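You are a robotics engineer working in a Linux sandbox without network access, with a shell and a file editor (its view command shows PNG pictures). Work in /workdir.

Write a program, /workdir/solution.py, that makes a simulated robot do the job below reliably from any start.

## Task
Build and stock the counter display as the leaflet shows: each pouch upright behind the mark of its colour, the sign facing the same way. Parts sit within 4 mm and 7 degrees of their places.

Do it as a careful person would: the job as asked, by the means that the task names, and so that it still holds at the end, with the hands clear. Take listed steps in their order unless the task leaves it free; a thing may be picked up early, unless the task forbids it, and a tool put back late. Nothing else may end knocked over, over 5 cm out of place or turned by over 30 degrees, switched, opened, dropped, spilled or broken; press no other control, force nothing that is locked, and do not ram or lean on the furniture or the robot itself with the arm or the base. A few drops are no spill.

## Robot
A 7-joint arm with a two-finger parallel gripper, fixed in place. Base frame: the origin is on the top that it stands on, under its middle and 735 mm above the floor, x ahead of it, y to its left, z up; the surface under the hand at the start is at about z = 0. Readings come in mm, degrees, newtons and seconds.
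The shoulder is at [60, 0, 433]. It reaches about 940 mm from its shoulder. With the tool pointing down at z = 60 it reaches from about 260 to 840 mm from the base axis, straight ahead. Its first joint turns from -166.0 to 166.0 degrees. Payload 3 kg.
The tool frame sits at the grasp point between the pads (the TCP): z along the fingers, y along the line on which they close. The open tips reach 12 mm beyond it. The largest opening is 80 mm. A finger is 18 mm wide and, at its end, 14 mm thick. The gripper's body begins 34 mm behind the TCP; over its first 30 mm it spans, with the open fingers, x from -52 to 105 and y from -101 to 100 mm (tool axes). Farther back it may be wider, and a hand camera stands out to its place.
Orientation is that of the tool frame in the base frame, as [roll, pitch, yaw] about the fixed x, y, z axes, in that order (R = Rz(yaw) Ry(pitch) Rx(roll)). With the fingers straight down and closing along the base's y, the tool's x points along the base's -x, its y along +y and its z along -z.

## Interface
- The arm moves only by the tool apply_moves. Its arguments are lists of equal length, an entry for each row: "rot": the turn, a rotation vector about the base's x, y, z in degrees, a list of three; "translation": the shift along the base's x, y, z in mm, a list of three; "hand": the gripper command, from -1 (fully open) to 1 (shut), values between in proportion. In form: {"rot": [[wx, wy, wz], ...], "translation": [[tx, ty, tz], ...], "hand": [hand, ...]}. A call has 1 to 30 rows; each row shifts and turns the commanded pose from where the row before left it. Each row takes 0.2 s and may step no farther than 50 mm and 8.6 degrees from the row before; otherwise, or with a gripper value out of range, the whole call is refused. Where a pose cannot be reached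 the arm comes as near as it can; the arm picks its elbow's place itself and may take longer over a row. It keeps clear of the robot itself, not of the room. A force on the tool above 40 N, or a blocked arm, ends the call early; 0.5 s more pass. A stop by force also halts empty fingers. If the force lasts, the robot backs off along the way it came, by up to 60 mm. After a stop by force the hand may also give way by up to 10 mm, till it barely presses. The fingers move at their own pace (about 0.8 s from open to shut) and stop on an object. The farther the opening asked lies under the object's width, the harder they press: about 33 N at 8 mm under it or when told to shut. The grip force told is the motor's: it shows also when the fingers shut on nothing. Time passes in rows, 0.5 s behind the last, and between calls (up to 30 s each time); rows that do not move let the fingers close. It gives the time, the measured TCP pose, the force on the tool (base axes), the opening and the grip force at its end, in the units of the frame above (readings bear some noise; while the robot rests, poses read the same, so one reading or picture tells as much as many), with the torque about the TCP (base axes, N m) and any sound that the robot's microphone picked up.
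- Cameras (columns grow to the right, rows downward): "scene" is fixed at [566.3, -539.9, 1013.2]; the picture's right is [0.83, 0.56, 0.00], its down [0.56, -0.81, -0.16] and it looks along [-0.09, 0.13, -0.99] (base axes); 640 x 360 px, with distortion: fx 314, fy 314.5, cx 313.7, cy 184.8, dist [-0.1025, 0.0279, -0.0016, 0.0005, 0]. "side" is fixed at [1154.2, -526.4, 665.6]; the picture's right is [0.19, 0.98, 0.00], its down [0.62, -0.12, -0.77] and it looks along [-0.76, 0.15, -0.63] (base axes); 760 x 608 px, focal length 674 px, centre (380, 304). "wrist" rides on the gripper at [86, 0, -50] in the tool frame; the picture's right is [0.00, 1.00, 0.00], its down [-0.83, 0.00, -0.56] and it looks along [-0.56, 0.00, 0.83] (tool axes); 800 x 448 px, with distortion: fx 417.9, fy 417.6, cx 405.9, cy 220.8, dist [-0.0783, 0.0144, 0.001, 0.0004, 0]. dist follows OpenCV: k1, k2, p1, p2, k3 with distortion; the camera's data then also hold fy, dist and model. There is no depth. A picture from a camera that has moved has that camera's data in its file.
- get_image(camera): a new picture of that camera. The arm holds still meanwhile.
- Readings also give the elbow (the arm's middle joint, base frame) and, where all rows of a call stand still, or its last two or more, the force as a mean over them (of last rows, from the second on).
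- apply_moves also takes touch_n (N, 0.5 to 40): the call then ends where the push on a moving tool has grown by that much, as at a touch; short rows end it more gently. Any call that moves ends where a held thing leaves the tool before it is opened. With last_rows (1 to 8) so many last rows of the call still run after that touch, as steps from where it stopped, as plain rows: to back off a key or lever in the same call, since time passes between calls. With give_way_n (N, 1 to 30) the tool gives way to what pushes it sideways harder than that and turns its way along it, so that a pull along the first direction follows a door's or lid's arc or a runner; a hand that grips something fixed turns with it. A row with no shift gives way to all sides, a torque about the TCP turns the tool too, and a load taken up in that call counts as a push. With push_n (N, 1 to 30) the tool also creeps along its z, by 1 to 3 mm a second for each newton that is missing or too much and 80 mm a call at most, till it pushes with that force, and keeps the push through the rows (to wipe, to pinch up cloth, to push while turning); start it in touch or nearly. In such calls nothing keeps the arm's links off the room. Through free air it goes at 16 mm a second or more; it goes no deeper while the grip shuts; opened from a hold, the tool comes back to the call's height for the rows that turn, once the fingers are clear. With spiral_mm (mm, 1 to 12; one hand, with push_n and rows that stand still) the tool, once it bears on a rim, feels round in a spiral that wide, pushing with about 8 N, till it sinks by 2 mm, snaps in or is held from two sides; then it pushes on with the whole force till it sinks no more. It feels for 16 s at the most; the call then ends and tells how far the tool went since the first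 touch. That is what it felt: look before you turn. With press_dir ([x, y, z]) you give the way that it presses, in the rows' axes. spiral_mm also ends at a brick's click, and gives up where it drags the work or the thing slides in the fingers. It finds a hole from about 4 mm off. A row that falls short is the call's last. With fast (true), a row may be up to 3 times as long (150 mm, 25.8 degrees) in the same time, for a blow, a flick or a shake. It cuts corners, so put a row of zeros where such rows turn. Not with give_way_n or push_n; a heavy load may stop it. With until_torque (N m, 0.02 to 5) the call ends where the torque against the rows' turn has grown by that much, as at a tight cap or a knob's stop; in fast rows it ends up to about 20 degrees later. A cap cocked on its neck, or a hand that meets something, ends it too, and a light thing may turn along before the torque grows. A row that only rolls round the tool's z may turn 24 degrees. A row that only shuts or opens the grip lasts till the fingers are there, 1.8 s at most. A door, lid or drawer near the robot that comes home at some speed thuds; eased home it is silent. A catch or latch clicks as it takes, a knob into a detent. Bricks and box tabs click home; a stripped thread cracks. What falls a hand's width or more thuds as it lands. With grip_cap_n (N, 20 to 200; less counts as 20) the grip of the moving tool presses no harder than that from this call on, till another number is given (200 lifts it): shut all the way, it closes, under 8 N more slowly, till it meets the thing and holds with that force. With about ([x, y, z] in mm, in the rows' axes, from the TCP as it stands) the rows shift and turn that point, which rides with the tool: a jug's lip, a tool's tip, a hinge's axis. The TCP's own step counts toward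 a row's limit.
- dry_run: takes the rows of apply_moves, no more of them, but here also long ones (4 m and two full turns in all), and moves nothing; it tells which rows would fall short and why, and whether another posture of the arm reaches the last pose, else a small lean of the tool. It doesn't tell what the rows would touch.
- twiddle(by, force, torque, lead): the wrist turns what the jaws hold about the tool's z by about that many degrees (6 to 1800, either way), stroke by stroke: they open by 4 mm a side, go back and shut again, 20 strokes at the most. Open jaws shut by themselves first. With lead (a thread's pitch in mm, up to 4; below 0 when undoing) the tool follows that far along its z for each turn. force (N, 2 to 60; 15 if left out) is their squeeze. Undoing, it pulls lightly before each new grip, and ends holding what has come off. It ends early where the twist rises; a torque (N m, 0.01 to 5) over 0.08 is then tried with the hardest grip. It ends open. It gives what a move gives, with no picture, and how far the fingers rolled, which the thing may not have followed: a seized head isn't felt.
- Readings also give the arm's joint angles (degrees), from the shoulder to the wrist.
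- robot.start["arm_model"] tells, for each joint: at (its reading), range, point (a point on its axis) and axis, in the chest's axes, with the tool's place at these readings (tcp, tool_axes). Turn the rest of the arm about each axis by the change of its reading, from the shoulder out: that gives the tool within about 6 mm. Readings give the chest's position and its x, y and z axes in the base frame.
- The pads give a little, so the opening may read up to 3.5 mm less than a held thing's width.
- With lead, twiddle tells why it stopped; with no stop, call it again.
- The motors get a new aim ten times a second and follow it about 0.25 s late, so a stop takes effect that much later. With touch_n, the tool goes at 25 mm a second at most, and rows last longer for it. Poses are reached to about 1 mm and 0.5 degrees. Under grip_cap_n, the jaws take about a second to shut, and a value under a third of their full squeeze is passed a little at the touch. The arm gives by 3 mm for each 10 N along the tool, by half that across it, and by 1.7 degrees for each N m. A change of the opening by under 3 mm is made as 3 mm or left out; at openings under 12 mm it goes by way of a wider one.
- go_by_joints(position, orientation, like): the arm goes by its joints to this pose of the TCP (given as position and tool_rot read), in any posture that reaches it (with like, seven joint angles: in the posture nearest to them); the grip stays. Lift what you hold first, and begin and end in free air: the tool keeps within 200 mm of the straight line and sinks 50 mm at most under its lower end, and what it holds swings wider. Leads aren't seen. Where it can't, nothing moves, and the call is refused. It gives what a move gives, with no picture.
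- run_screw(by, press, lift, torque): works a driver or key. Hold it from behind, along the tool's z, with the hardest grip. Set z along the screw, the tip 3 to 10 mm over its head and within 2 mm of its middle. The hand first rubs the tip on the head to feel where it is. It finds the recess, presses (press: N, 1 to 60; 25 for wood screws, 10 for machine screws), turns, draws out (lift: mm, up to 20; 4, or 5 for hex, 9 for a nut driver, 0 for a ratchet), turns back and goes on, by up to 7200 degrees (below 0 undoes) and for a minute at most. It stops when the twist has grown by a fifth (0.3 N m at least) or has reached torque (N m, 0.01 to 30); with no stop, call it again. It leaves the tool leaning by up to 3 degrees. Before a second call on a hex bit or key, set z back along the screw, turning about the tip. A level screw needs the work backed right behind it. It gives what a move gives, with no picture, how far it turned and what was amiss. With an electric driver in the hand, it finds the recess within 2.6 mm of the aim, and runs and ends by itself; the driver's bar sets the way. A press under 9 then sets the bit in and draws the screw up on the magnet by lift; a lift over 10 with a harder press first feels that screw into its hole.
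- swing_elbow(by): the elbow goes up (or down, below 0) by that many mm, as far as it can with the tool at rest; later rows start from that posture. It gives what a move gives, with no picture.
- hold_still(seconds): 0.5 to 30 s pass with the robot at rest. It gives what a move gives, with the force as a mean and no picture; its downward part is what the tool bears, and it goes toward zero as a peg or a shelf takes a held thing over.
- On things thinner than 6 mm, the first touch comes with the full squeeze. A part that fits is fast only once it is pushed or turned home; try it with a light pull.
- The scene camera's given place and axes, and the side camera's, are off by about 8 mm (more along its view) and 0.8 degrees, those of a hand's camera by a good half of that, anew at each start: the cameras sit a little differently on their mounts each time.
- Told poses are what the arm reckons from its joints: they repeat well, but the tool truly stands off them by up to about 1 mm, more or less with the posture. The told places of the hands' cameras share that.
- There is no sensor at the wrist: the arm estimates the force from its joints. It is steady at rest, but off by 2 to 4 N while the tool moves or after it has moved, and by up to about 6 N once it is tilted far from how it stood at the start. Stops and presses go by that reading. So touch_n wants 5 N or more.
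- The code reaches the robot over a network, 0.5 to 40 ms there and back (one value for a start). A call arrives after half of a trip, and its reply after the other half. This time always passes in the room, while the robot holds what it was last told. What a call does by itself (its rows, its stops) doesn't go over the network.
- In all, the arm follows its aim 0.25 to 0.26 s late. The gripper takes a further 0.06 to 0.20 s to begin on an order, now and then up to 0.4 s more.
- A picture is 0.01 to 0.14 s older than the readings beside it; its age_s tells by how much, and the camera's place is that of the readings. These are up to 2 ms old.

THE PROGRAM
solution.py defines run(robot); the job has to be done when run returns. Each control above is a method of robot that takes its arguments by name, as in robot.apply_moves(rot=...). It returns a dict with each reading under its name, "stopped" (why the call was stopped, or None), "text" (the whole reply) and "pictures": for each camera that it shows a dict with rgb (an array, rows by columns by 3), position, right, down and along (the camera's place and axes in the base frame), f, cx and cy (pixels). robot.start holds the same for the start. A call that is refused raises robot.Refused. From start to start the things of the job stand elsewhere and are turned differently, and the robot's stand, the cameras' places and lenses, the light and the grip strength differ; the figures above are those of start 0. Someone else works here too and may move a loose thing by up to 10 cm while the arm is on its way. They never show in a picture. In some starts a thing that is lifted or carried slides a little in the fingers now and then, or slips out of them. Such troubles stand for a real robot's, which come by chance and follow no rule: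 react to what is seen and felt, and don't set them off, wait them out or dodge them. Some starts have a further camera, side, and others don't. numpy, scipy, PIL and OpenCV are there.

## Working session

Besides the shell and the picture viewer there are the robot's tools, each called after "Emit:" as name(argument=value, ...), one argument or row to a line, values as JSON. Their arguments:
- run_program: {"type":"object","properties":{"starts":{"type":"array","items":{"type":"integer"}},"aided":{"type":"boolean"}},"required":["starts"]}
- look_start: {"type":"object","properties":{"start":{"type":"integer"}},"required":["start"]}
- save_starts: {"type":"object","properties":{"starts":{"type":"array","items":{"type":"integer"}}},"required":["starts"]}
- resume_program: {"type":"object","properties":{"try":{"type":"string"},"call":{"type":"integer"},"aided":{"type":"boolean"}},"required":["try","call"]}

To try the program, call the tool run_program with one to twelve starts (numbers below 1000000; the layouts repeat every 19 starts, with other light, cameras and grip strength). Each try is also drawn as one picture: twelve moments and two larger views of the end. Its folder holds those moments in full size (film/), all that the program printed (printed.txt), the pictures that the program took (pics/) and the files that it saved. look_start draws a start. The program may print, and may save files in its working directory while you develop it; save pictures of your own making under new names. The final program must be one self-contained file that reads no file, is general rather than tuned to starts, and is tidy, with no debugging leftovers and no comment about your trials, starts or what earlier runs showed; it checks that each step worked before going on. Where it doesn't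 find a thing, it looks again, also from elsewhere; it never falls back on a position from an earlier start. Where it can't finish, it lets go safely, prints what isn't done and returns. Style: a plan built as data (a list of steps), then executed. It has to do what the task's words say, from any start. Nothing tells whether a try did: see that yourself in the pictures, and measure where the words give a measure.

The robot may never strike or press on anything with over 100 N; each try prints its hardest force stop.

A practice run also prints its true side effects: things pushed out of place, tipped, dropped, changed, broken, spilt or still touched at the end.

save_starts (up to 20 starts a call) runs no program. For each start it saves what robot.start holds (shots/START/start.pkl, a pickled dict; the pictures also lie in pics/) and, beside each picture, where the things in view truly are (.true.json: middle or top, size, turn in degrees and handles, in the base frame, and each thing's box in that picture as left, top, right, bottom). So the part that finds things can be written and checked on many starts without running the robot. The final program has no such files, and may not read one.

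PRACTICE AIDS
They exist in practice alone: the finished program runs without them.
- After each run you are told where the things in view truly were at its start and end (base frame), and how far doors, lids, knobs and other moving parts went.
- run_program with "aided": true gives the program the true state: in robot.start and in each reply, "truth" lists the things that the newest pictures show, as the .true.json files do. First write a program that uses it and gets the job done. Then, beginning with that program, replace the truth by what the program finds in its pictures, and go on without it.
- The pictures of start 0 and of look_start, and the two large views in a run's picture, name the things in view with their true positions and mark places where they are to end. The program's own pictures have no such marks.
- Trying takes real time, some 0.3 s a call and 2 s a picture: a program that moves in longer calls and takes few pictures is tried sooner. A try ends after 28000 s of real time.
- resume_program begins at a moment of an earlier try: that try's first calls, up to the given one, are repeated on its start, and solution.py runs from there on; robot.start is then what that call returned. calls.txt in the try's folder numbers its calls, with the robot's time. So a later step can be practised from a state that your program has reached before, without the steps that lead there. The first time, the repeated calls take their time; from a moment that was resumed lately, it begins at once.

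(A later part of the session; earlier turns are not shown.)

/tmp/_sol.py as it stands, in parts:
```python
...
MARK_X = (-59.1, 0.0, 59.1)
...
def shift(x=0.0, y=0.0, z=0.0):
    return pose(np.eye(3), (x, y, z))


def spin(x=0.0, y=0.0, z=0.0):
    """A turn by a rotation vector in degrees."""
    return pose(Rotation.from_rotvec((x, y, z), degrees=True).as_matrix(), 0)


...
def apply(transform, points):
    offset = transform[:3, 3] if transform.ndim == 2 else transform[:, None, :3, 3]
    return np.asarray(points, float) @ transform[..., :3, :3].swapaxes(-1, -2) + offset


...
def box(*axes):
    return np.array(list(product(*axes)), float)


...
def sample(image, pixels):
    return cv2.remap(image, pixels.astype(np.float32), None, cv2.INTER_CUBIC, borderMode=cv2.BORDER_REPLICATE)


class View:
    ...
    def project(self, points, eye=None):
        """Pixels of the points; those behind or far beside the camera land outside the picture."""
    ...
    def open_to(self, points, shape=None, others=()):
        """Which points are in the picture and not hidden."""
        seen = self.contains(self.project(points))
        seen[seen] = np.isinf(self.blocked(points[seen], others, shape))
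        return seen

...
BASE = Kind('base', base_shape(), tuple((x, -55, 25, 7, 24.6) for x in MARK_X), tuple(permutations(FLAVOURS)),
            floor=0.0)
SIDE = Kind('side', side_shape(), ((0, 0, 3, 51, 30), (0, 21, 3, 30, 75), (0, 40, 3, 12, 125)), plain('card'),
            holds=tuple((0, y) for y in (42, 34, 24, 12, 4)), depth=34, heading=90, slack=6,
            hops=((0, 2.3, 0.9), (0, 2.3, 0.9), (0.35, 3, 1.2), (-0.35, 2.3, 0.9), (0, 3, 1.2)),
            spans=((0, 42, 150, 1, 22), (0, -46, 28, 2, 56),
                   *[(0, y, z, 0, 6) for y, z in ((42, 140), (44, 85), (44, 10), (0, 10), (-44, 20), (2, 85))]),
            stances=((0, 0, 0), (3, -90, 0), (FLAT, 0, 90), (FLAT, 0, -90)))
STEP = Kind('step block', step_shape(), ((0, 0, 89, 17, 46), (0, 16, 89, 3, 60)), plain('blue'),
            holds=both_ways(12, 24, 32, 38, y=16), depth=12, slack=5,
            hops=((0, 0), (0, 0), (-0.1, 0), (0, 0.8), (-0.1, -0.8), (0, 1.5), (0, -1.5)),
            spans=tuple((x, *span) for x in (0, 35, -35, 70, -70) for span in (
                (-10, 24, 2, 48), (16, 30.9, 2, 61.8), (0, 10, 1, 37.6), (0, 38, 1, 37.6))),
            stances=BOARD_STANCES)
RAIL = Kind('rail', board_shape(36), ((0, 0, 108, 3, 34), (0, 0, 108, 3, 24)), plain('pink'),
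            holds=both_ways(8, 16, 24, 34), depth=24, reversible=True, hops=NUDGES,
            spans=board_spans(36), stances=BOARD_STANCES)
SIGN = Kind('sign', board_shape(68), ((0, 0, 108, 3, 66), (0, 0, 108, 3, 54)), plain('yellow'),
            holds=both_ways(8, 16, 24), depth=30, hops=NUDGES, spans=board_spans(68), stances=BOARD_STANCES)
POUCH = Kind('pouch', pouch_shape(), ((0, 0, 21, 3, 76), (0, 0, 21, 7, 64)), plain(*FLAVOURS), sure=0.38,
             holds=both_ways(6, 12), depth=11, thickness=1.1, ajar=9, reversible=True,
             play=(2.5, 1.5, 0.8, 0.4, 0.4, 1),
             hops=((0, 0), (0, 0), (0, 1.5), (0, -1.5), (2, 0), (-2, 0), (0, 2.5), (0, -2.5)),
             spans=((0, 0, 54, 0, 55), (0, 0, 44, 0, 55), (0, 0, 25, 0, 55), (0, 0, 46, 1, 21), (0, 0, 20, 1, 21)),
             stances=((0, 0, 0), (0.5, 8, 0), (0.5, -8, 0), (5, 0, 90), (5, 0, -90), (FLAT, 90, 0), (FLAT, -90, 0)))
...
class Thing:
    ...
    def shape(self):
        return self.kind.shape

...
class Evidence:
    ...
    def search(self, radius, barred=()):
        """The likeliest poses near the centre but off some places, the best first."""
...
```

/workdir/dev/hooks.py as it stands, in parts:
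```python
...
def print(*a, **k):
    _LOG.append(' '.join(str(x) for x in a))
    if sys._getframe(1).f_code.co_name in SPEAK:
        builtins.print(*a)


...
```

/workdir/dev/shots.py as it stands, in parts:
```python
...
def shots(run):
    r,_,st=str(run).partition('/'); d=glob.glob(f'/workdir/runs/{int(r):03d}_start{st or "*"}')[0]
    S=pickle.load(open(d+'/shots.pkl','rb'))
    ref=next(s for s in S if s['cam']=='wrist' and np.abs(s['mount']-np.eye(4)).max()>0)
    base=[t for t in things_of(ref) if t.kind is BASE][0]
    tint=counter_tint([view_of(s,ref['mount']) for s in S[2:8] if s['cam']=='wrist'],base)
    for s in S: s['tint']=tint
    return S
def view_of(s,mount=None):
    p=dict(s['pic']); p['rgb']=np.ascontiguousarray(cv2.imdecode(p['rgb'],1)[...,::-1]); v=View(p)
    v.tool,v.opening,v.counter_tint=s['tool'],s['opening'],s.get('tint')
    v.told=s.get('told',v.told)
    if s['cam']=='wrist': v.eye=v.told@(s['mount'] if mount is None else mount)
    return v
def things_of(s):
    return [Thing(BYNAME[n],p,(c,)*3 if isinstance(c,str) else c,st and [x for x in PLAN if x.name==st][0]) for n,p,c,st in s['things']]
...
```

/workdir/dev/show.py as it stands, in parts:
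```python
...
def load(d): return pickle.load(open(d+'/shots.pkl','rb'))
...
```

View /tmp/v.png

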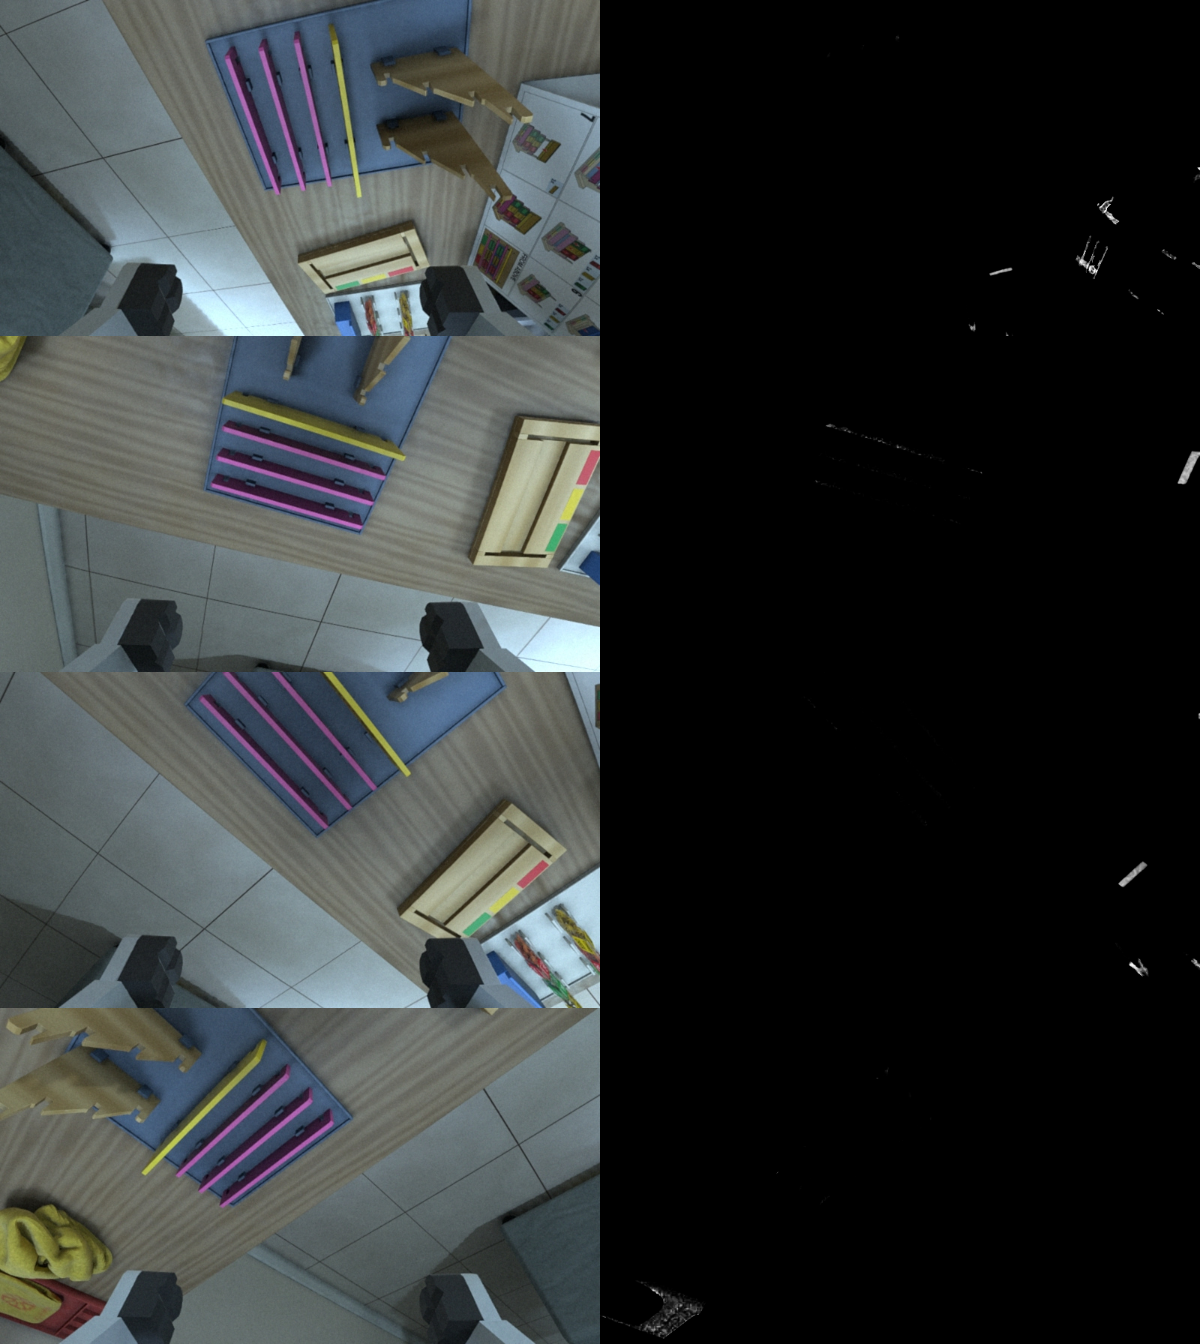

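```bash
cd /workdir; cat > dev/casts.py <<'EOF'
import sys,os,re; sys.path.insert(0,'/workdir/dev')
from shots import *
done={}; 
for d in sorted(glob.glob('/workdir/runs/*_start*/shots.pkl')):
    m=re.search(r'(\d+)_start(\d+)',d); done[int(m[2])]=m[1]
R={}
for st,r in sorted(done.items()):
    try: S=shots(f'{r}/{st}')
    except Exception as e: print(st,'skip',type(e).__name__); continue
    n=next((i for i,s in enumerate(S) if 'take' in s['stack']),None)
    if n is None: continue
    T=things_of(S[n])
    if st==144: T=[t for t in T if t.kind is not RAIL]+[Thing(RAIL,shift(x,y,6)@spin(z=87.2),('pink',)*3) for x,y in ((420,-602),(380,-600),(340,-598))]
    V=[view_of(s,S[n]['mount']) for s in S[:n] if s['cam']=='wrist'][:20]
    D=defaultdict(list)
    def take(key,v,P,own,oth):
        ok=v.open_to(P,own,oth)
        if ok.sum()>3:
            px=v.project(P[ok])[None]; D[key].append(sample(v.smooth,px)[0])
    for v in V:
        for t in T:
            oth=[o for o in T if o is not t]; own=(t.shape,t.pose)
            if t.kind is BASE:
                take('base',v,apply(t.pose,box(np.arange(-80,81,10),(-35,-25,40,55),(24.5,))),own,oth)
                for x,c in zip(MARK_X,t.colours): take('mark '+c,v,apply(t.pose,box(np.arange(x-20,x+21,5),(-58,-55,-52),(25,))),None,oth)
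                take('counter',v,apply(t.pose,box(np.arange(-120,121,10),(-80,80),(0,))),None,T)
            elif t.kind in (RAIL,SIGN):
                h=2*t.shape.half[2]
                take(t.kind.name+' top',v,apply(t.pose,box(np.arange(-100,101,10),(0,),(h+.3,))),own,oth)
                take(t.kind.name+' face',v,apply(t.pose,box(np.arange(-80,81,10),(-3.3,3.3),(h-8 if t.kind is RAIL else 64,))),own,oth)
            elif t.kind is STEP: take('step',v,apply(t.pose,box(np.arange(-80,81,10),(-10,0,8),(48.3,))),own,oth)
            elif t.kind is SIDE: take('side',v,apply(t.pose,box((-3.3,3.3),(0,20,40),(20,40,60,75))),own,oth)
            elif t.kind is POUCH: take('pouch '+t.colours[0],v,apply(t.pose,np.array([(x,s*y,z) for x in (-19,19) for s in(-1,1) for y,z in((9,65),(6.5,69),(5,73))])),None,oth+[])
        for s in (-1,1): D['finger'].append(sample(v.smooth,v.project(apply(v.tool,box((11,),s*(v.opening/2+np.arange(12,22,2)),(-26,-24,-22))))[None])[0])
    R[st]={k:x for k,x in D.items()}
    print(st,end=' ',flush=True)
pickle.dump(R,open('/tmp/casts.pkl','wb'))
EOF
timeout 550 python3 dev/casts.py
```

```text
0 1 2 3 4 5 6 7 8 9 10 11 12 13 14 15 16 17 18 26 32 37 45 101 102 103 104 105 106 107 108 112 113 115 116 117 118 119 120 121 122 123 124 125 126 127 128 129 144 
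```

Emit:
save_starts(
  starts=[200,201,202,203,204,205,206,207,208,209,210,211,212,213,214,215,216,217,218,144],
)

```text
shots/200: start.pkl, pics/000_scene.true.json, pics/000_wrist.true.json, pics/000_side.true.json
shots/201: start.pkl, pics/000_scene.true.json, pics/000_wrist.true.json, pics/000_side.true.json
shots/202: start.pkl, pics/000_scene.true.json, pics/000_wrist.true.json, pics/000_side.true.json
shots/203: start.pkl, pics/000_scene.true.json, pics/000_wrist.true.json, pics/000_side.true.json
shots/204: start.pkl, pics/000_scene.true.json, pics/000_wrist.true.json, pics/000_side.true.json
shots/205: start.pkl, pics/000_scene.true.json, pics/000_wrist.true.json, pics/000_side.true.json
shots/206: start.pkl, pics/000_scene.true.json, pics/000_wrist.true.json, pics/000_side.true.json
shots/207: start.pkl, pics/000_scene.true.json, pics/000_wrist.true.json, pics/000_side.true.json
shots/208: start.pkl, pics/000_scene.true.json, pics/000_wrist.true.json, pics/000_side.true.json
shots/209: start.pkl, pics/000_scene.true.json, pics/000_wrist.true.json, pics/000_side.true.json
shots/210: start.pkl, pics/000_scene.true.json, pics/000_wrist.true.json, pics/000_side.true.json
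shots/211: start.pkl, pics/000_scene.true.json, pics/000_wrist.true.json, pics/000_side.true.json
shots/212: start.pkl, pics/000_scene.true.json, pics/000_wrist.true.json, pics/000_side.true.json
shots/213: start.pkl, pics/000_scene.true.json, pics/000_wrist.true.json, pics/000_side.true.json
shots/214: start.pkl, pics/000_scene.true.json, pics/000_wrist.true.json, pics/000_side.true.json
shots/215: start.pkl, pics/000_scene.true.json, pics/000_wrist.true.json, pics/000_side.true.json
shots/216: start.pkl, pics/000_scene.true.json, pics/000_wrist.true.json, pics/000_side.true.json
shots/217: start.pkl, pics/000_scene.true.json, pics/000_wrist.true.json, pics/000_side.true.json
shots/218: start.pkl, pics/000_scene.true.json, pics/000_wrist.true.json, pics/000_side.true.json
shots/144: start.pkl, pics/000_scene.true.json, pics/000_wrist.true.json, pics/000_side.true.json
```

```bash
cd /workdir; cat > dev/casts2.py <<'EOF'
import pickle,numpy as np,cv2
np.set_printoptions(precision=2,suppress=True,linewidth=200)
R=pickle.load(open('/tmp/casts.pkl','rb'))
def tint(x): return np.median(-np.diff(np.log(x.clip(0)+8)),0)
def hp(x):
    h=cv2.cvtColor(x[None].astype(np.float32),cv2.COLOR_RGB2HSV)[0,:,0]; h=np.where(h>270,h-360,h); p=1-(x.min(1)+8)/(x.max(1)+8)
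    return np.median(h),np.median(p)
keys=['rail top','rail face','sign top','sign face','step','mark red','mark yellow','mark green','pouch red','pouch yellow','pouch green']
if __name__=='__main__':
    rows=[]
    for st,D in R.items():
        A={k:np.vstack(v) for k,v in D.items()}
        rows.append([st,*tint(A['counter']),*tint(A['base']),*tint(A['finger']),np.median(A['finger']),*np.std([tint(x) for x in D['finger']],0)]+[hp(A[k])[0] if k in A else np.nan for k in keys])
    rows=np.array(rows); rows=rows[np.argsort(rows[:,1]+rows[:,2])]
    print('start counter base finger lum fsd',keys)
    for r in rows: print('%3d'%r[0],' '.join('%5.2f'%x for x in r[1:7]),'%3d'%r[7],' '.join('%4.2f'%x for x in r[8:10]),' '.join('%4.0f'%x for x in r[10:]))
EOF
python3 dev/casts2.py
```

```text
start counter base finger lum fsd ['rail top', 'rail face', 'sign top', 'sign face', 'step', 'mark red', 'mark yellow', 'mark green', 'pouch red', 'pouch yellow', 'pouch green']
144 -0.03  0.05 -0.00  0.20 -0.12 -0.04 113 0.05 0.07  -60  -61   65   59  217   -8   60  146   -6   59  144
120  0.13  0.14  0.16  0.28  0.09  0.12  79 0.13 0.17  -35  -35   51   46  218   -3   50  135    1   45  124
101  0.09  0.19  0.13  0.34 -0.02  0.06  88 0.02 0.03  -31  -30   52   47  216   -1   50  133    9   49  118
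 17  0.14  0.15  0.17  0.32  0.07  0.07 114 0.07 0.10  -32  -31   49   43  218   -2   47  133   -0   46  128
 13  0.14  0.18  0.17  0.34  0.03  0.06 110 0.02 0.02  -30  -33   52   45  218   -2   48  132    1   45  125
127  0.16  0.16  0.19  0.33  0.09  0.11 104 0.07 0.16  -32  -32   48   44  219   -2   47  132    2   43  120
104  0.14  0.18  0.17  0.36  0.06  0.13 104 0.06 0.14  -30  -31   50   44  217   -1   48  132    2   46  121
112  0.16  0.18  0.19  0.32  0.07  0.09 114 0.05 0.08  -29  -27   51   44  217   -2   47  132    1   45  124
119  0.19  0.15  0.22  0.29  0.09  0.05 108 0.02 0.03  -29  -31   46   40  221   -2   44  131   -1   43  127
 18  0.14  0.21  0.17  0.37  0.06  0.12 119 0.13 0.11  -28  -28   49   44  217   -0   47  129    7   46  114
  4  0.17  0.18  0.19  0.33  0.07  0.07 100 0.04 0.06  -30  -28   51   45  218   -2   48  131    1   45  125
 26  0.12  0.23  0.15  0.38  0.07  0.15 105 0.06 0.08  -28  -29   53   47  215   -0   50  130    4   48  115
 37  0.17  0.18  0.20  0.33  0.09  0.10 105 0.05 0.07  -29  -30   47   43  219   -1   46  130    4   42  109
116  0.15  0.20  0.18  0.37  0.04  0.08 113 0.02 0.03  -27  -27   48   44  217   -0   46  129    4   44  116
  5  0.17  0.20  0.20  0.36  0.08  0.10 117 0.09 0.16  -26  -25   47   43  218   -1   45  127    1   45  123
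  7  0.16  0.21  0.20  0.35  0.10  0.13 106 0.06 0.08  -24  -12   51   46  nan   -0   44  126    0   43  113
121  0.16  0.22  0.19  0.37  0.05  0.08  90 0.03 0.04  -27  -29   50   43  217   -1   47  129    4   44  114
 15  0.20  0.19  0.22  0.34  0.10  0.10  94 0.03 0.05  -26  -25   45   39  219   -1   44  128    2   43  119
  9  0.18  0.21  0.23  0.38  0.10  0.16  94 0.08 0.14  -24  -25   46   42  218    0   45  127    5   42  110
108  0.18  0.21  0.21  0.38  0.14  0.16 113 0.06 0.14  -26  -27   51   41  217   -0   47  128    3   42  115
 10  0.19  0.20  0.22  0.35  0.13  0.11  93 0.06 0.15  -27  -28   47   42  219   -1   46  128    3   42  115
113  0.17  0.22  0.20  0.39  0.06  0.13 107 0.05 0.06  -25  -24   47   42  216    0   46  128    7   44  108
117  0.17  0.23  0.21  0.40  0.08  0.13  95 0.16 0.18  -23  -23   48   43  216    1   45  127    2   44  119
 32  0.18  0.23  0.21  0.39  0.09  0.11 100 0.05 0.06  -25  -25   48   43  218    0   45  127    4   42  111
  1  0.19  0.22  0.22  0.37  0.10  0.10 105 0.05 0.06  -24  -25   46   42  219   -0   44  127    4   42  113
 11  0.18  0.23  0.20  0.37  0.09  0.11 126 0.13 0.07  -26  -23   51   43  217    0   45  127    3   44  117
126  0.18  0.23  0.21  0.40  0.10  0.16 100 0.12 0.10  -23  -24   46   43  217    1   45  126    5   42  102
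124  0.18  0.24  0.21  0.40  0.12  0.17  87 0.06 0.15  -23  -24   47   45  216    1   46  126    6   43  107
 16  0.18  0.24  0.21  0.39  0.07  0.11  94 0.02 0.03  -24  -24   48   42  217    1   46  126    4   43  108
 12  0.19  0.23  0.21  0.38  0.08  0.11  97 0.04 0.05  -24  -25   47   44  217    0   45  127    3   44  118
128  0.18  0.24  0.20  0.39  0.11  0.15 104 0.07 0.08  -24  -25   49   42  216    0   46  127    3   44  116
118  0.19  0.23  0.22  0.39  0.12  0.15  86 0.15 0.11  -24  -22   47   43  217    0   45  126    3   43  117
107  0.19  0.24  0.21  0.40  0.13  0.18 127 0.06 0.10  -23  -23   46   41  216    1   46  125    5   43  111
105  0.21  0.22  0.26  0.39  0.11  0.12  86 0.05 0.05  -22  -23   44   41  218    0   43  125    4   41  113
125  0.19  0.24  0.22  0.40  0.08  0.11  90 0.02 0.03  -23  -24   48   41  217    1   45  125    3   43  120
  8  0.20  0.23  0.23  0.41  0.12  0.14  93 0.05 0.07  -21  -21   46   42  219    1   44  125    4   42  107
123  0.18  0.26  0.20  0.41  0.12  0.19 122 0.06 0.10  -23  -20   50   41  216    1   48  125    4   44  114
102  0.19  0.25  0.22  0.41  0.15  0.17 104 0.08 0.21  -23  -23   47   42  217    0   45  126    5   42  110
103  0.19  0.25  0.23  0.43  0.09  0.16  94 0.04 0.06  -20  -19   46   42  217    1   44  124    6   43  110
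122  0.20  0.25  0.23  0.42  0.10  0.12 122 0.05 0.06  -22  -23   47   42  218    1   44  124    6   41  107
 14  0.22  0.24  0.26  0.40  0.11  0.12 102 0.05 0.06  -21  -21   44   40  218    0   43  124    3   41  109
  6  0.24  0.23  0.28  0.39  0.14  0.14  95 0.07 0.09  -22  -22   42   40  220    0   42  123    2   40  111
  3  0.25  0.23  0.28  0.38  0.18  0.14  91 0.14 0.08  -22  -21   43   39  220    1   40  124    3   40  117
  2  0.19  0.29  0.24  0.45  0.06  0.15  84 0.01 0.02  -18  -17   47   44  214    2   45  123    6   43  108
129  0.22  0.27  0.25  0.43  0.14  0.16 105 0.14 0.07  -19  -17   45   42  217    1   43  121    6   42  110
106  0.21  0.29  0.24  0.44  0.10  0.16  88 0.02 0.03  -19  -16   46   41  217    2   43  120    6   42  102
 45  0.24  0.28  0.27  0.45  0.13  0.16  99 0.04 0.06  -18  -18   44   39  217    1   43  121    6   41  102
  0  0.25  0.30  0.30  0.46  0.16  0.20  79 0.05 0.07  -17  -15   42   39  217    2   41  118    7   40  101
115  0.25  0.33  0.28  0.49  0.20  0.26  93 0.07 0.08  -14  -13   43   39  217    3   42  116    9   39   94
```

```bash
cd /workdir; wc -l src/*.py; cat src/00_head.py; cat src/20_vision.py
```

```text
    32 src/00_head.py
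   209 src/10_geometry.py
   284 src/20_vision.py
   145 src/25_kinds.py
   191 src/30_arm.py
   375 src/40_planner.py
   146 src/50_finding.py
   139 src/55_astray.py
   702 src/60_job.py
  2223 total
"""Builds and stocks the counter display.  Lengths are in mm, angles in degrees, forces in N."""
import math
from collections import Counter, defaultdict
from dataclasses import dataclass, replace
from functools import cached_property, lru_cache
from itertools import islice, permutations, product

import cv2
import numpy as np
from numpy.linalg import inv
from scipy.optimize import least_squares
from scipy.spatial import ConvexHull, cKDTree
from scipy.spatial.transform import Rotation

SIDE_X = 95.2
MARK_X = (-59.1, 0.0, 59.1)
EDGE_NOISE = 0.5
PITCHES = (0, -8, 8, -15, 15, -22, 22, -29, 29, -36, 36, -43, 43)
LEANS = (0, 5, -5, 10, -10, 15, -15)
TOUCH = 7.0
FLAT = 14.0         # the cost of laying a part down, after which it has to be stood up yet
IDLE = 6.0          # the cost of setting a fallen part down in the same stance as before
CARRY = 205.0       # a part that is carried so high clears all but the leaflet and the sign
CRUISE = 300.0      # nothing on the counter, the leaflet included, is this tall
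COLOURS = {         # hue, its tolerance, and the purity from which a colour counts
    'red': (2, 14, 0.48), 'yellow': (45, 13, 0.57), 'green': (122, 40, 0.3),
    'pink': (335, 19, 0.35), 'blue': (217, 28, 0.38),
}
TINTS = {           # log(red / green) and log(green / blue) over those of the counter, and their tolerances
    'counter': (0, 0, 0.06, 0.085), 'paper': (-0.12, -0.15, 0.08, 0.09), 'card': (0.07, 0.25, 0.11, 0.17),
}
FLAVOURS = ('green', 'yellow', 'red')


# ---------------------------------------------------------------- pictures and edge fitting

# Doubts for edge fits: shifts along and turns about the x, y and z of a part or, for a held one, of the tool.
STILL = (1.5, 1.5, 0.6, 0.3, 0.3, 0.7)
NUDGED = (2.5, 2.5, 0.6, 0.3, 0.3, 1)
ACROSS = (0.3, 1.2, 0.4, 0.3, 0.3, 0.7)
REGISTERED = (1, 1, 1, 0.1, 0.1, 0.1)
ADRIFT = (1.5, 1.5, 1.5, 2, 2, 2)
ROUGH = (7, 7, 10, 1.2, 1.2, 3)
FIRM = (0.8, 1.2, 0.6, 0.4, 0.4, 0.4)
SLID = (1, 1.2, 6, 0.6, 3, 0.5)
SWUNG = (3, 1.2, 6, 0.6, 14, 0.5)
TWISTED = (3, 3, 3, 6, 5, 4)


def sample(image, pixels):
    return cv2.remap(image, pixels.astype(np.float32), None, cv2.INTER_CUBIC, borderMode=cv2.BORDER_REPLICATE)


class View:
    """One picture with its camera.  eye is the camera's pose: x right, y down, z along the view."""

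    def __init__(self, picture):
        self.rgb = np.asarray(picture['rgb'])
        self.smooth = cv2.GaussianBlur(self.rgb.astype(np.float32), (0, 0), 0.6)
        axes = Rotation.from_matrix(np.array([picture[key] for key in ('right', 'down', 'along')]).T).as_matrix()
        self.told = pose(axes, picture['position'])
        self.eye = self.told
        self.focal = np.array([picture['f'], picture.get('fy', picture['f'])])
        self.centre = np.array([picture['cx'], picture['cy']])
        self.lens = picture.get('dist', [0] * 5)
        self.size = np.array(self.rgb.shape[1::-1])
        self.tool = None
        self.opening = None
        self.carried = []
        self.counter_tint = None
        self.likenesses = {}

    @cached_property
    def vividness(self):
        """How pure the colour is, with thin lettering filled in."""
        purity = 1 - (self.smooth.min(2) + 8) / (self.smooth.max(2) + 8)
        return cv2.morphologyEx(purity, cv2.MORPH_CLOSE, cv2.getStructuringElement(cv2.MORPH_ELLIPSE, (7, 7)))

    @cached_property
    def tint(self):
        return -np.diff(np.log(cv2.GaussianBlur(self.smooth, (0, 0), 1).clip(0) + 8))

    def likeness(self, colour, strength=1.0):
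        """How well each pixel shows a colour, from 0 to 1.  With less strength, paler shades count as well."""
        if (colour, strength) in self.likenesses:
            return self.likenesses[colour, strength]
        if colour in TINTS:
            off = (self.tint - self.counter_tint - TINTS[colour][:2]) / TINTS[colour][2:]
            likeness = np.exp(-0.7 * (off ** 4).sum(2))
        else:
            hue, width, purity = COLOURS[colour]
            hues = cv2.cvtColor(self.smooth, cv2.COLOR_RGB2HSV)[..., 0]
            pure = np.clip(0.5 + (self.vividness - strength * purity) / 0.16, 0, 1)
            likeness = np.exp(-(wrap(hues - hue) / width) ** 4) * pure
        return self.likenesses.setdefault((colour, strength), likeness.astype(np.float32))

    def project(self, points, eye=None):
        """Pixels of the points; those behind or far beside the camera land outside the picture."""
        local = apply(inv(self.eye if eye is None else eye), points)
        depth = np.maximum(local[..., 2], 1e-3)
        x, y = np.clip(local[..., 0] / depth, -1.6, 1.6), np.clip(local[..., 1] / depth, -1.6, 1.6)
        k1, k2, p1, p2, k3 = self.lens
        r2 = x * x + y * y
        gain = 1 + r2 * (k1 + r2 * (k2 + r2 * k3))
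        bent = np.stack([x * gain + 2 * p1 * x * y + p2 * (r2 + 2 * x * x),
                         y * gain + 2 * p2 * x * y + p1 * (r2 + 2 * y * y)], -1)
        return bent * self.focal + self.centre

    def contains(self, pixels, margin=5):
        return ((pixels > margin) & (pixels < self.size - 1 - margin)).all(-1)

    def blocked(self, points, others, shape=None):
        """At what share of its length each line of sight meets the hand, its load or another thing; inf if not."""
        blockers = [(other.shape, other.pose, 0.8) for other in (*others, *self.carried)]
        if shape is not None:
            blockers.append((*shape, -0.1))
        if self.tool is not None:
            blockers.append((finger_shape(round(self.opening)), self.tool, 2.0))
        shares = np.full(len(points), np.inf)
        for blocker, place, grown in blockers:
            back = inv(place)
            local, eye = apply(back, points), apply(back, self.eye[:3, 3])
            ray = local - eye
            share = np.clip(ray @ (blocker.middle - eye) / (ray * ray).sum(1), 0, 1)
            close = np.linalg.norm(eye + share[:, None] * ray - blocker.middle, axis=1) < blocker.radius + 3
            if close.any():
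                shares[close] = np.minimum(shares[close], blocker.entry(eye, local[close], grown))
        return shares

    def open_to(self, points, shape=None, others=()):
        """Which points are in the picture and not hidden."""
        seen = self.contains(self.project(points))
        seen[seen] = np.isinf(self.blocked(points[seen], others, shape))
        return seen

    def depths(self, things):
        """How far along the view the things are at each pixel; inf where there is none."""
        grid = np.stack(np.meshgrid(*[np.arange(1.5, size, 4) for size in self.size]), -1)
        bent = ((grid - self.centre) / self.focal).reshape(-1, 1, 2)
        flat = cv2.undistortPoints(bent, np.eye(3), np.array(self.lens, float))
        shares = self.blocked(apply(self.eye, 2000 * np.c_[flat[:, 0], np.ones(len(flat))]), things)
        return 2000 * shares.reshape(grid.shape[:2]).repeat(4, 0).repeat(4, 1)[:self.size[1], :self.size[0]]


class Probes:
    """Short scans across the edges that a thing should show in a view."""

    def __init__(self, view, shape, place, chosen, reach):
        self.view, self.reach = view, reach
        self.local = shape.points[chosen]
        points = apply(place, self.local)
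        self.pixels = view.project(points)
        along = view.project(points + shape.tangents[chosen] @ place[:3, :3].T) - self.pixels
        along /= np.linalg.norm(along, axis=1, keepdims=True) + 1e-9
        self.normals = along[:, ::-1] * (-1, 1)
        self.weights = self.uncrowded(shape.edge_numbers[chosen])
        steps = np.arange(-reach - 1, reach + 1.1, 0.5)
        line = self.pixels[:, None] + steps[:, None] * self.normals[:, None]
        image = view.vividness if shape.labelled else view.smooth
        scan = sum(sample(image, line + k * along[:, None]) for k in (-1.5, 0, 1.5)) / 3
        if shape.labelled:
            slope = 6 * (scan[:, :-2] - scan[:, 2:]).clip(0)
        else:
            scan /= 2 * np.sqrt(scan.mean((1, 2), keepdims=True).clip(0) + 20)
            slope = np.linalg.norm(scan[:, 2:] - scan[:, :-2], axis=2)
        before, self.slope, after = slope[:, :-2], slope[:, 1:-1], slope[:, 2:]
        floor = max(0.1, 2.2 * np.percentile(slope, 30))
        self.peaks = (self.slope > before) & (self.slope >= after) & (self.slope > floor)
        self.strength = np.where(self.peaks, self.slope / (self.slope + 3 * floor), 0)
        self.offsets = steps[2:-2] + 0.25 * (before - after) / np.minimum(before - 2 * self.slope + after, -1e-6)

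    def uncrowded(self, edge_numbers):
        """Less weight where a parallel edge lies so close that the two blur into one."""
        weights = np.ones(len(self.pixels))
        a, b = cKDTree(self.pixels).query_pairs(9, output_type='ndarray').T
        across = np.abs(((self.pixels[a] - self.pixels[b]) * self.normals[a]).sum(1))
        parallel = np.abs((self.normals[a] * self.normals[b]).sum(1)) > 0.95
        crowded = (edge_numbers[a] != edge_numbers[b]) & parallel & (across < 3.2)
        weights[a[crowded]] = weights[b[crowded]] = 0.15
        return weights

    def slopes(self, transforms):
        """How far each edge moves across itself under each of these changed poses (thing, eye)."""
        moved = [self.view.project(apply(place, self.local), eye) for place, eye in transforms]
        return ((np.array(moved) - self.pixels) * self.normals).sum(2).T

    def votes(self, offsets, blur):
        """The support for each column of trial offsets."""
        width = np.arange(-int(4 * blur) - 1, int(4 * blur) + 2)
        table = np.zeros_like(self.strength)
        padded = np.pad(self.strength, ((0, 0), (len(width) // 2,) * 2))
        for start, k in enumerate(width):
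            np.maximum(table, padded[:, start:start + table.shape[1]] * np.exp(-(k / 2 / blur) ** 2 / 2), out=table)
        table[:, [0, -1]] = 0
        index = np.clip(np.rint(2 * (offsets + self.reach)), 0, table.shape[1] - 1).astype(int)
        return self.weights @ np.take_along_axis(table, index, 1)

    def nearest(self, blur):
        """The offset of the likeliest edge in each scan, and its weight (0 where there is none)."""
        score = np.where(self.peaks, np.sqrt(self.slope) * np.exp(-(self.offsets / blur) ** 2 / 2), 0)
        rows, best = np.arange(len(score)), score.argmax(1)
        return self.offsets[rows, best], self.strength[rows, best] * self.weights

    def found(self):
        return (self.peaks & (np.abs(self.offsets) < 0.9)).any(1)


@dataclass
class Fit:
    pose: np.ndarray
    support: float = 0.0    # the share of the expected edges that are there
    count: float = 0.0      # how many edge points were expected
    ends: float = 0.0       # the same share for the edges that fix the place along the pivot's x
    witnesses: int = 0      # in how many views some of its edges are there

    def good(self, support=0.6, count=25):
        return self.support >= support and self.count >= count

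    def ample(self):
        """Whether it rests on enough to tell of a part that was not known to be there."""
        return self.count > 45 and self.witnesses > 1


def probe(views, shape, place, others, reach, shown=None):
    """Probes for each view, and which edge points they stand for."""
    if shown is None:
        shown = [view.open_to(apply(place, shape.points), (shape, place), others) for view in views]
    return [Probes(view, shape, place, chosen, reach) for view, chosen in zip(views, shown) if chosen.sum() > 3], shown


def fit_edges(views, shape, place, doubt, others=(), pivot=None):
    """Moves a shape from a guessed pose till its edges lie on those in the views.

    doubt holds the guess's standard deviations: shifts along and turns about the axes of pivot,
    a pose in the shape's frame.
    """
    doubt = np.maximum(np.array(doubt, float), 1e-4)
    pivot = shift(*shape.middle) if pivot is None else pivot
    change, width = np.zeros(6), 1.0
    random = np.random.default_rng(0)

    def placed(step):
        return place @ pivot @ nudge(step) @ inv(pivot)

    def linear(probes):
        return probes.slopes([(placed(change + 0.01 * axis), None) for axis in np.eye(6)]) / 0.01

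    for _ in range(4):
        scans, _ = probe(views, shape, placed(change), others, 1)
        if not scans:
            return Fit(place)
        slopes = [linear(scan) for scan in scans]
        sway = np.percentile(np.linalg.norm(np.vstack(slopes) * doubt * width, axis=1), 70)
        if sway < 1:
            break
        scans, _ = probe(views, shape, placed(change), others, int(min(3 * sway + 3, 70)))
        trials, scale = random.normal(size=(1500, 6)) * doubt * width, width
        for _ in range(3):
            trials[0] = 0 if scale == width else trials[0]
            score = sum(scan.votes(slope @ trials.T, max(0.7, sway * scale / width / 5))
                        for scan, slope in zip(scans, slopes))
            score = score / (score.max() + 1e-9) - 0.004 * (((change + trials) / doubt) ** 2).sum(1)
            leaders = trials[np.argsort(-score)[:20]]
            scale *= 0.4
            trials = np.vstack([leaders, np.repeat(leaders, 30, 0) + random.normal(size=(600, 6)) * doubt * scale])
        change, width = change + leaders[0], width * 0.3
    shown = None
    for blur in (2.5, 2.0, 1.5, 1.2, 1.0, 1.0):
        scans, shown = probe(views, shape, placed(change), others, 5, shown)
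        if not scans:
            return Fit(place)
        slopes = np.vstack([linear(scan) for scan in scans])
        offsets, weights = np.hstack([scan.nearest(blur) for scan in scans])
        step = np.zeros(6)
        for _ in range(4):
            trust = weights / (1 + ((offsets - slopes @ step) / (0.4 * blur)) ** 2) ** 2 / EDGE_NOISE ** 2
            normal = slopes.T * trust @ slopes + np.diag(doubt ** -2)
            step = np.linalg.solve(normal, slopes.T @ (trust * offsets) - change / doubt ** 2)
        change += step
    weights, found = np.hstack([(scan.weights, scan.found()) for scan in scans])
    across = weights * (np.abs(slopes[:, 0]) > 0.3 * np.linalg.norm(slopes[:, :3], axis=1))
    return Fit(placed(change), weights @ found / weights.sum(), weights.sum(), across @ found / (across.sum() + 1),
               sum(scan.weights @ scan.found() > 2 + 0.2 * scan.weights.sum() for scan in scans))


def calibrate(views, shape, place, mount):
    """Fits the hand camera's offset on its mount and a level shape's pose to views from all round.

    Returns the offset, the pose, and the worst view's share of edges that are where they should be.
    """
    doubt = np.r_[6, 6, 12, 1, 1, 1, 20, 20, 0.7, 0.1, 0.1, 5, np.tile([0.3, 0.3, 0.3, 0.03, 0.03, 0.03], len(views))]
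    sightings = []
    for view in views:
        view.eye = view.told @ mount
        own = fit_edges([view], shape, place, (6, 6, 6, 0.8, 0.8, 1.5))
        own = fit_edges([view], shape, own.pose, (1, 1, 2, 0.5, 0.5, 0.3))
        scans, _ = probe([view], shape, own.pose, (), 5)
        if not scans or not own.good():
            return mount, place, 0.0
        offsets, weights = scans[0].nearest(1.0)
        sightings.append((scans[0], offsets, weights / (1 + (offsets / 0.4) ** 2) ** 2))
    level = shift(*place[:2, 3]) @ spin(z=yaw_of(place))

    def misfits(values):
        return [scan.slopes([(level @ nudge(values[6:12]), scan.view.told @ nudge(values[:6]) @ nudge(wobble))])[:, 0]
                - offsets for (scan, offsets, _), wobble in zip(sightings, values[12:].reshape(-1, 6))]

    def cost(values):
        edges = [misfit * np.sqrt(weights) / EDGE_NOISE for misfit, (_, _, weights) in zip(misfits(values), sightings)]
        return np.hstack(edges + [values / doubt])

    values = least_squares(cost, np.zeros(len(doubt)), x_scale=doubt, max_nfev=12).x
    wobble = np.abs(values[12:] / doubt[12:]).max()
    shares = [np.average(np.abs(misfit) < 1, weights=weights)
              for misfit, (_, _, weights) in zip(misfits(values), sightings)]
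    return nudge(values[:6]), level @ nudge(values[6:12]), min(shares) if wobble < 6 else 0.0
```

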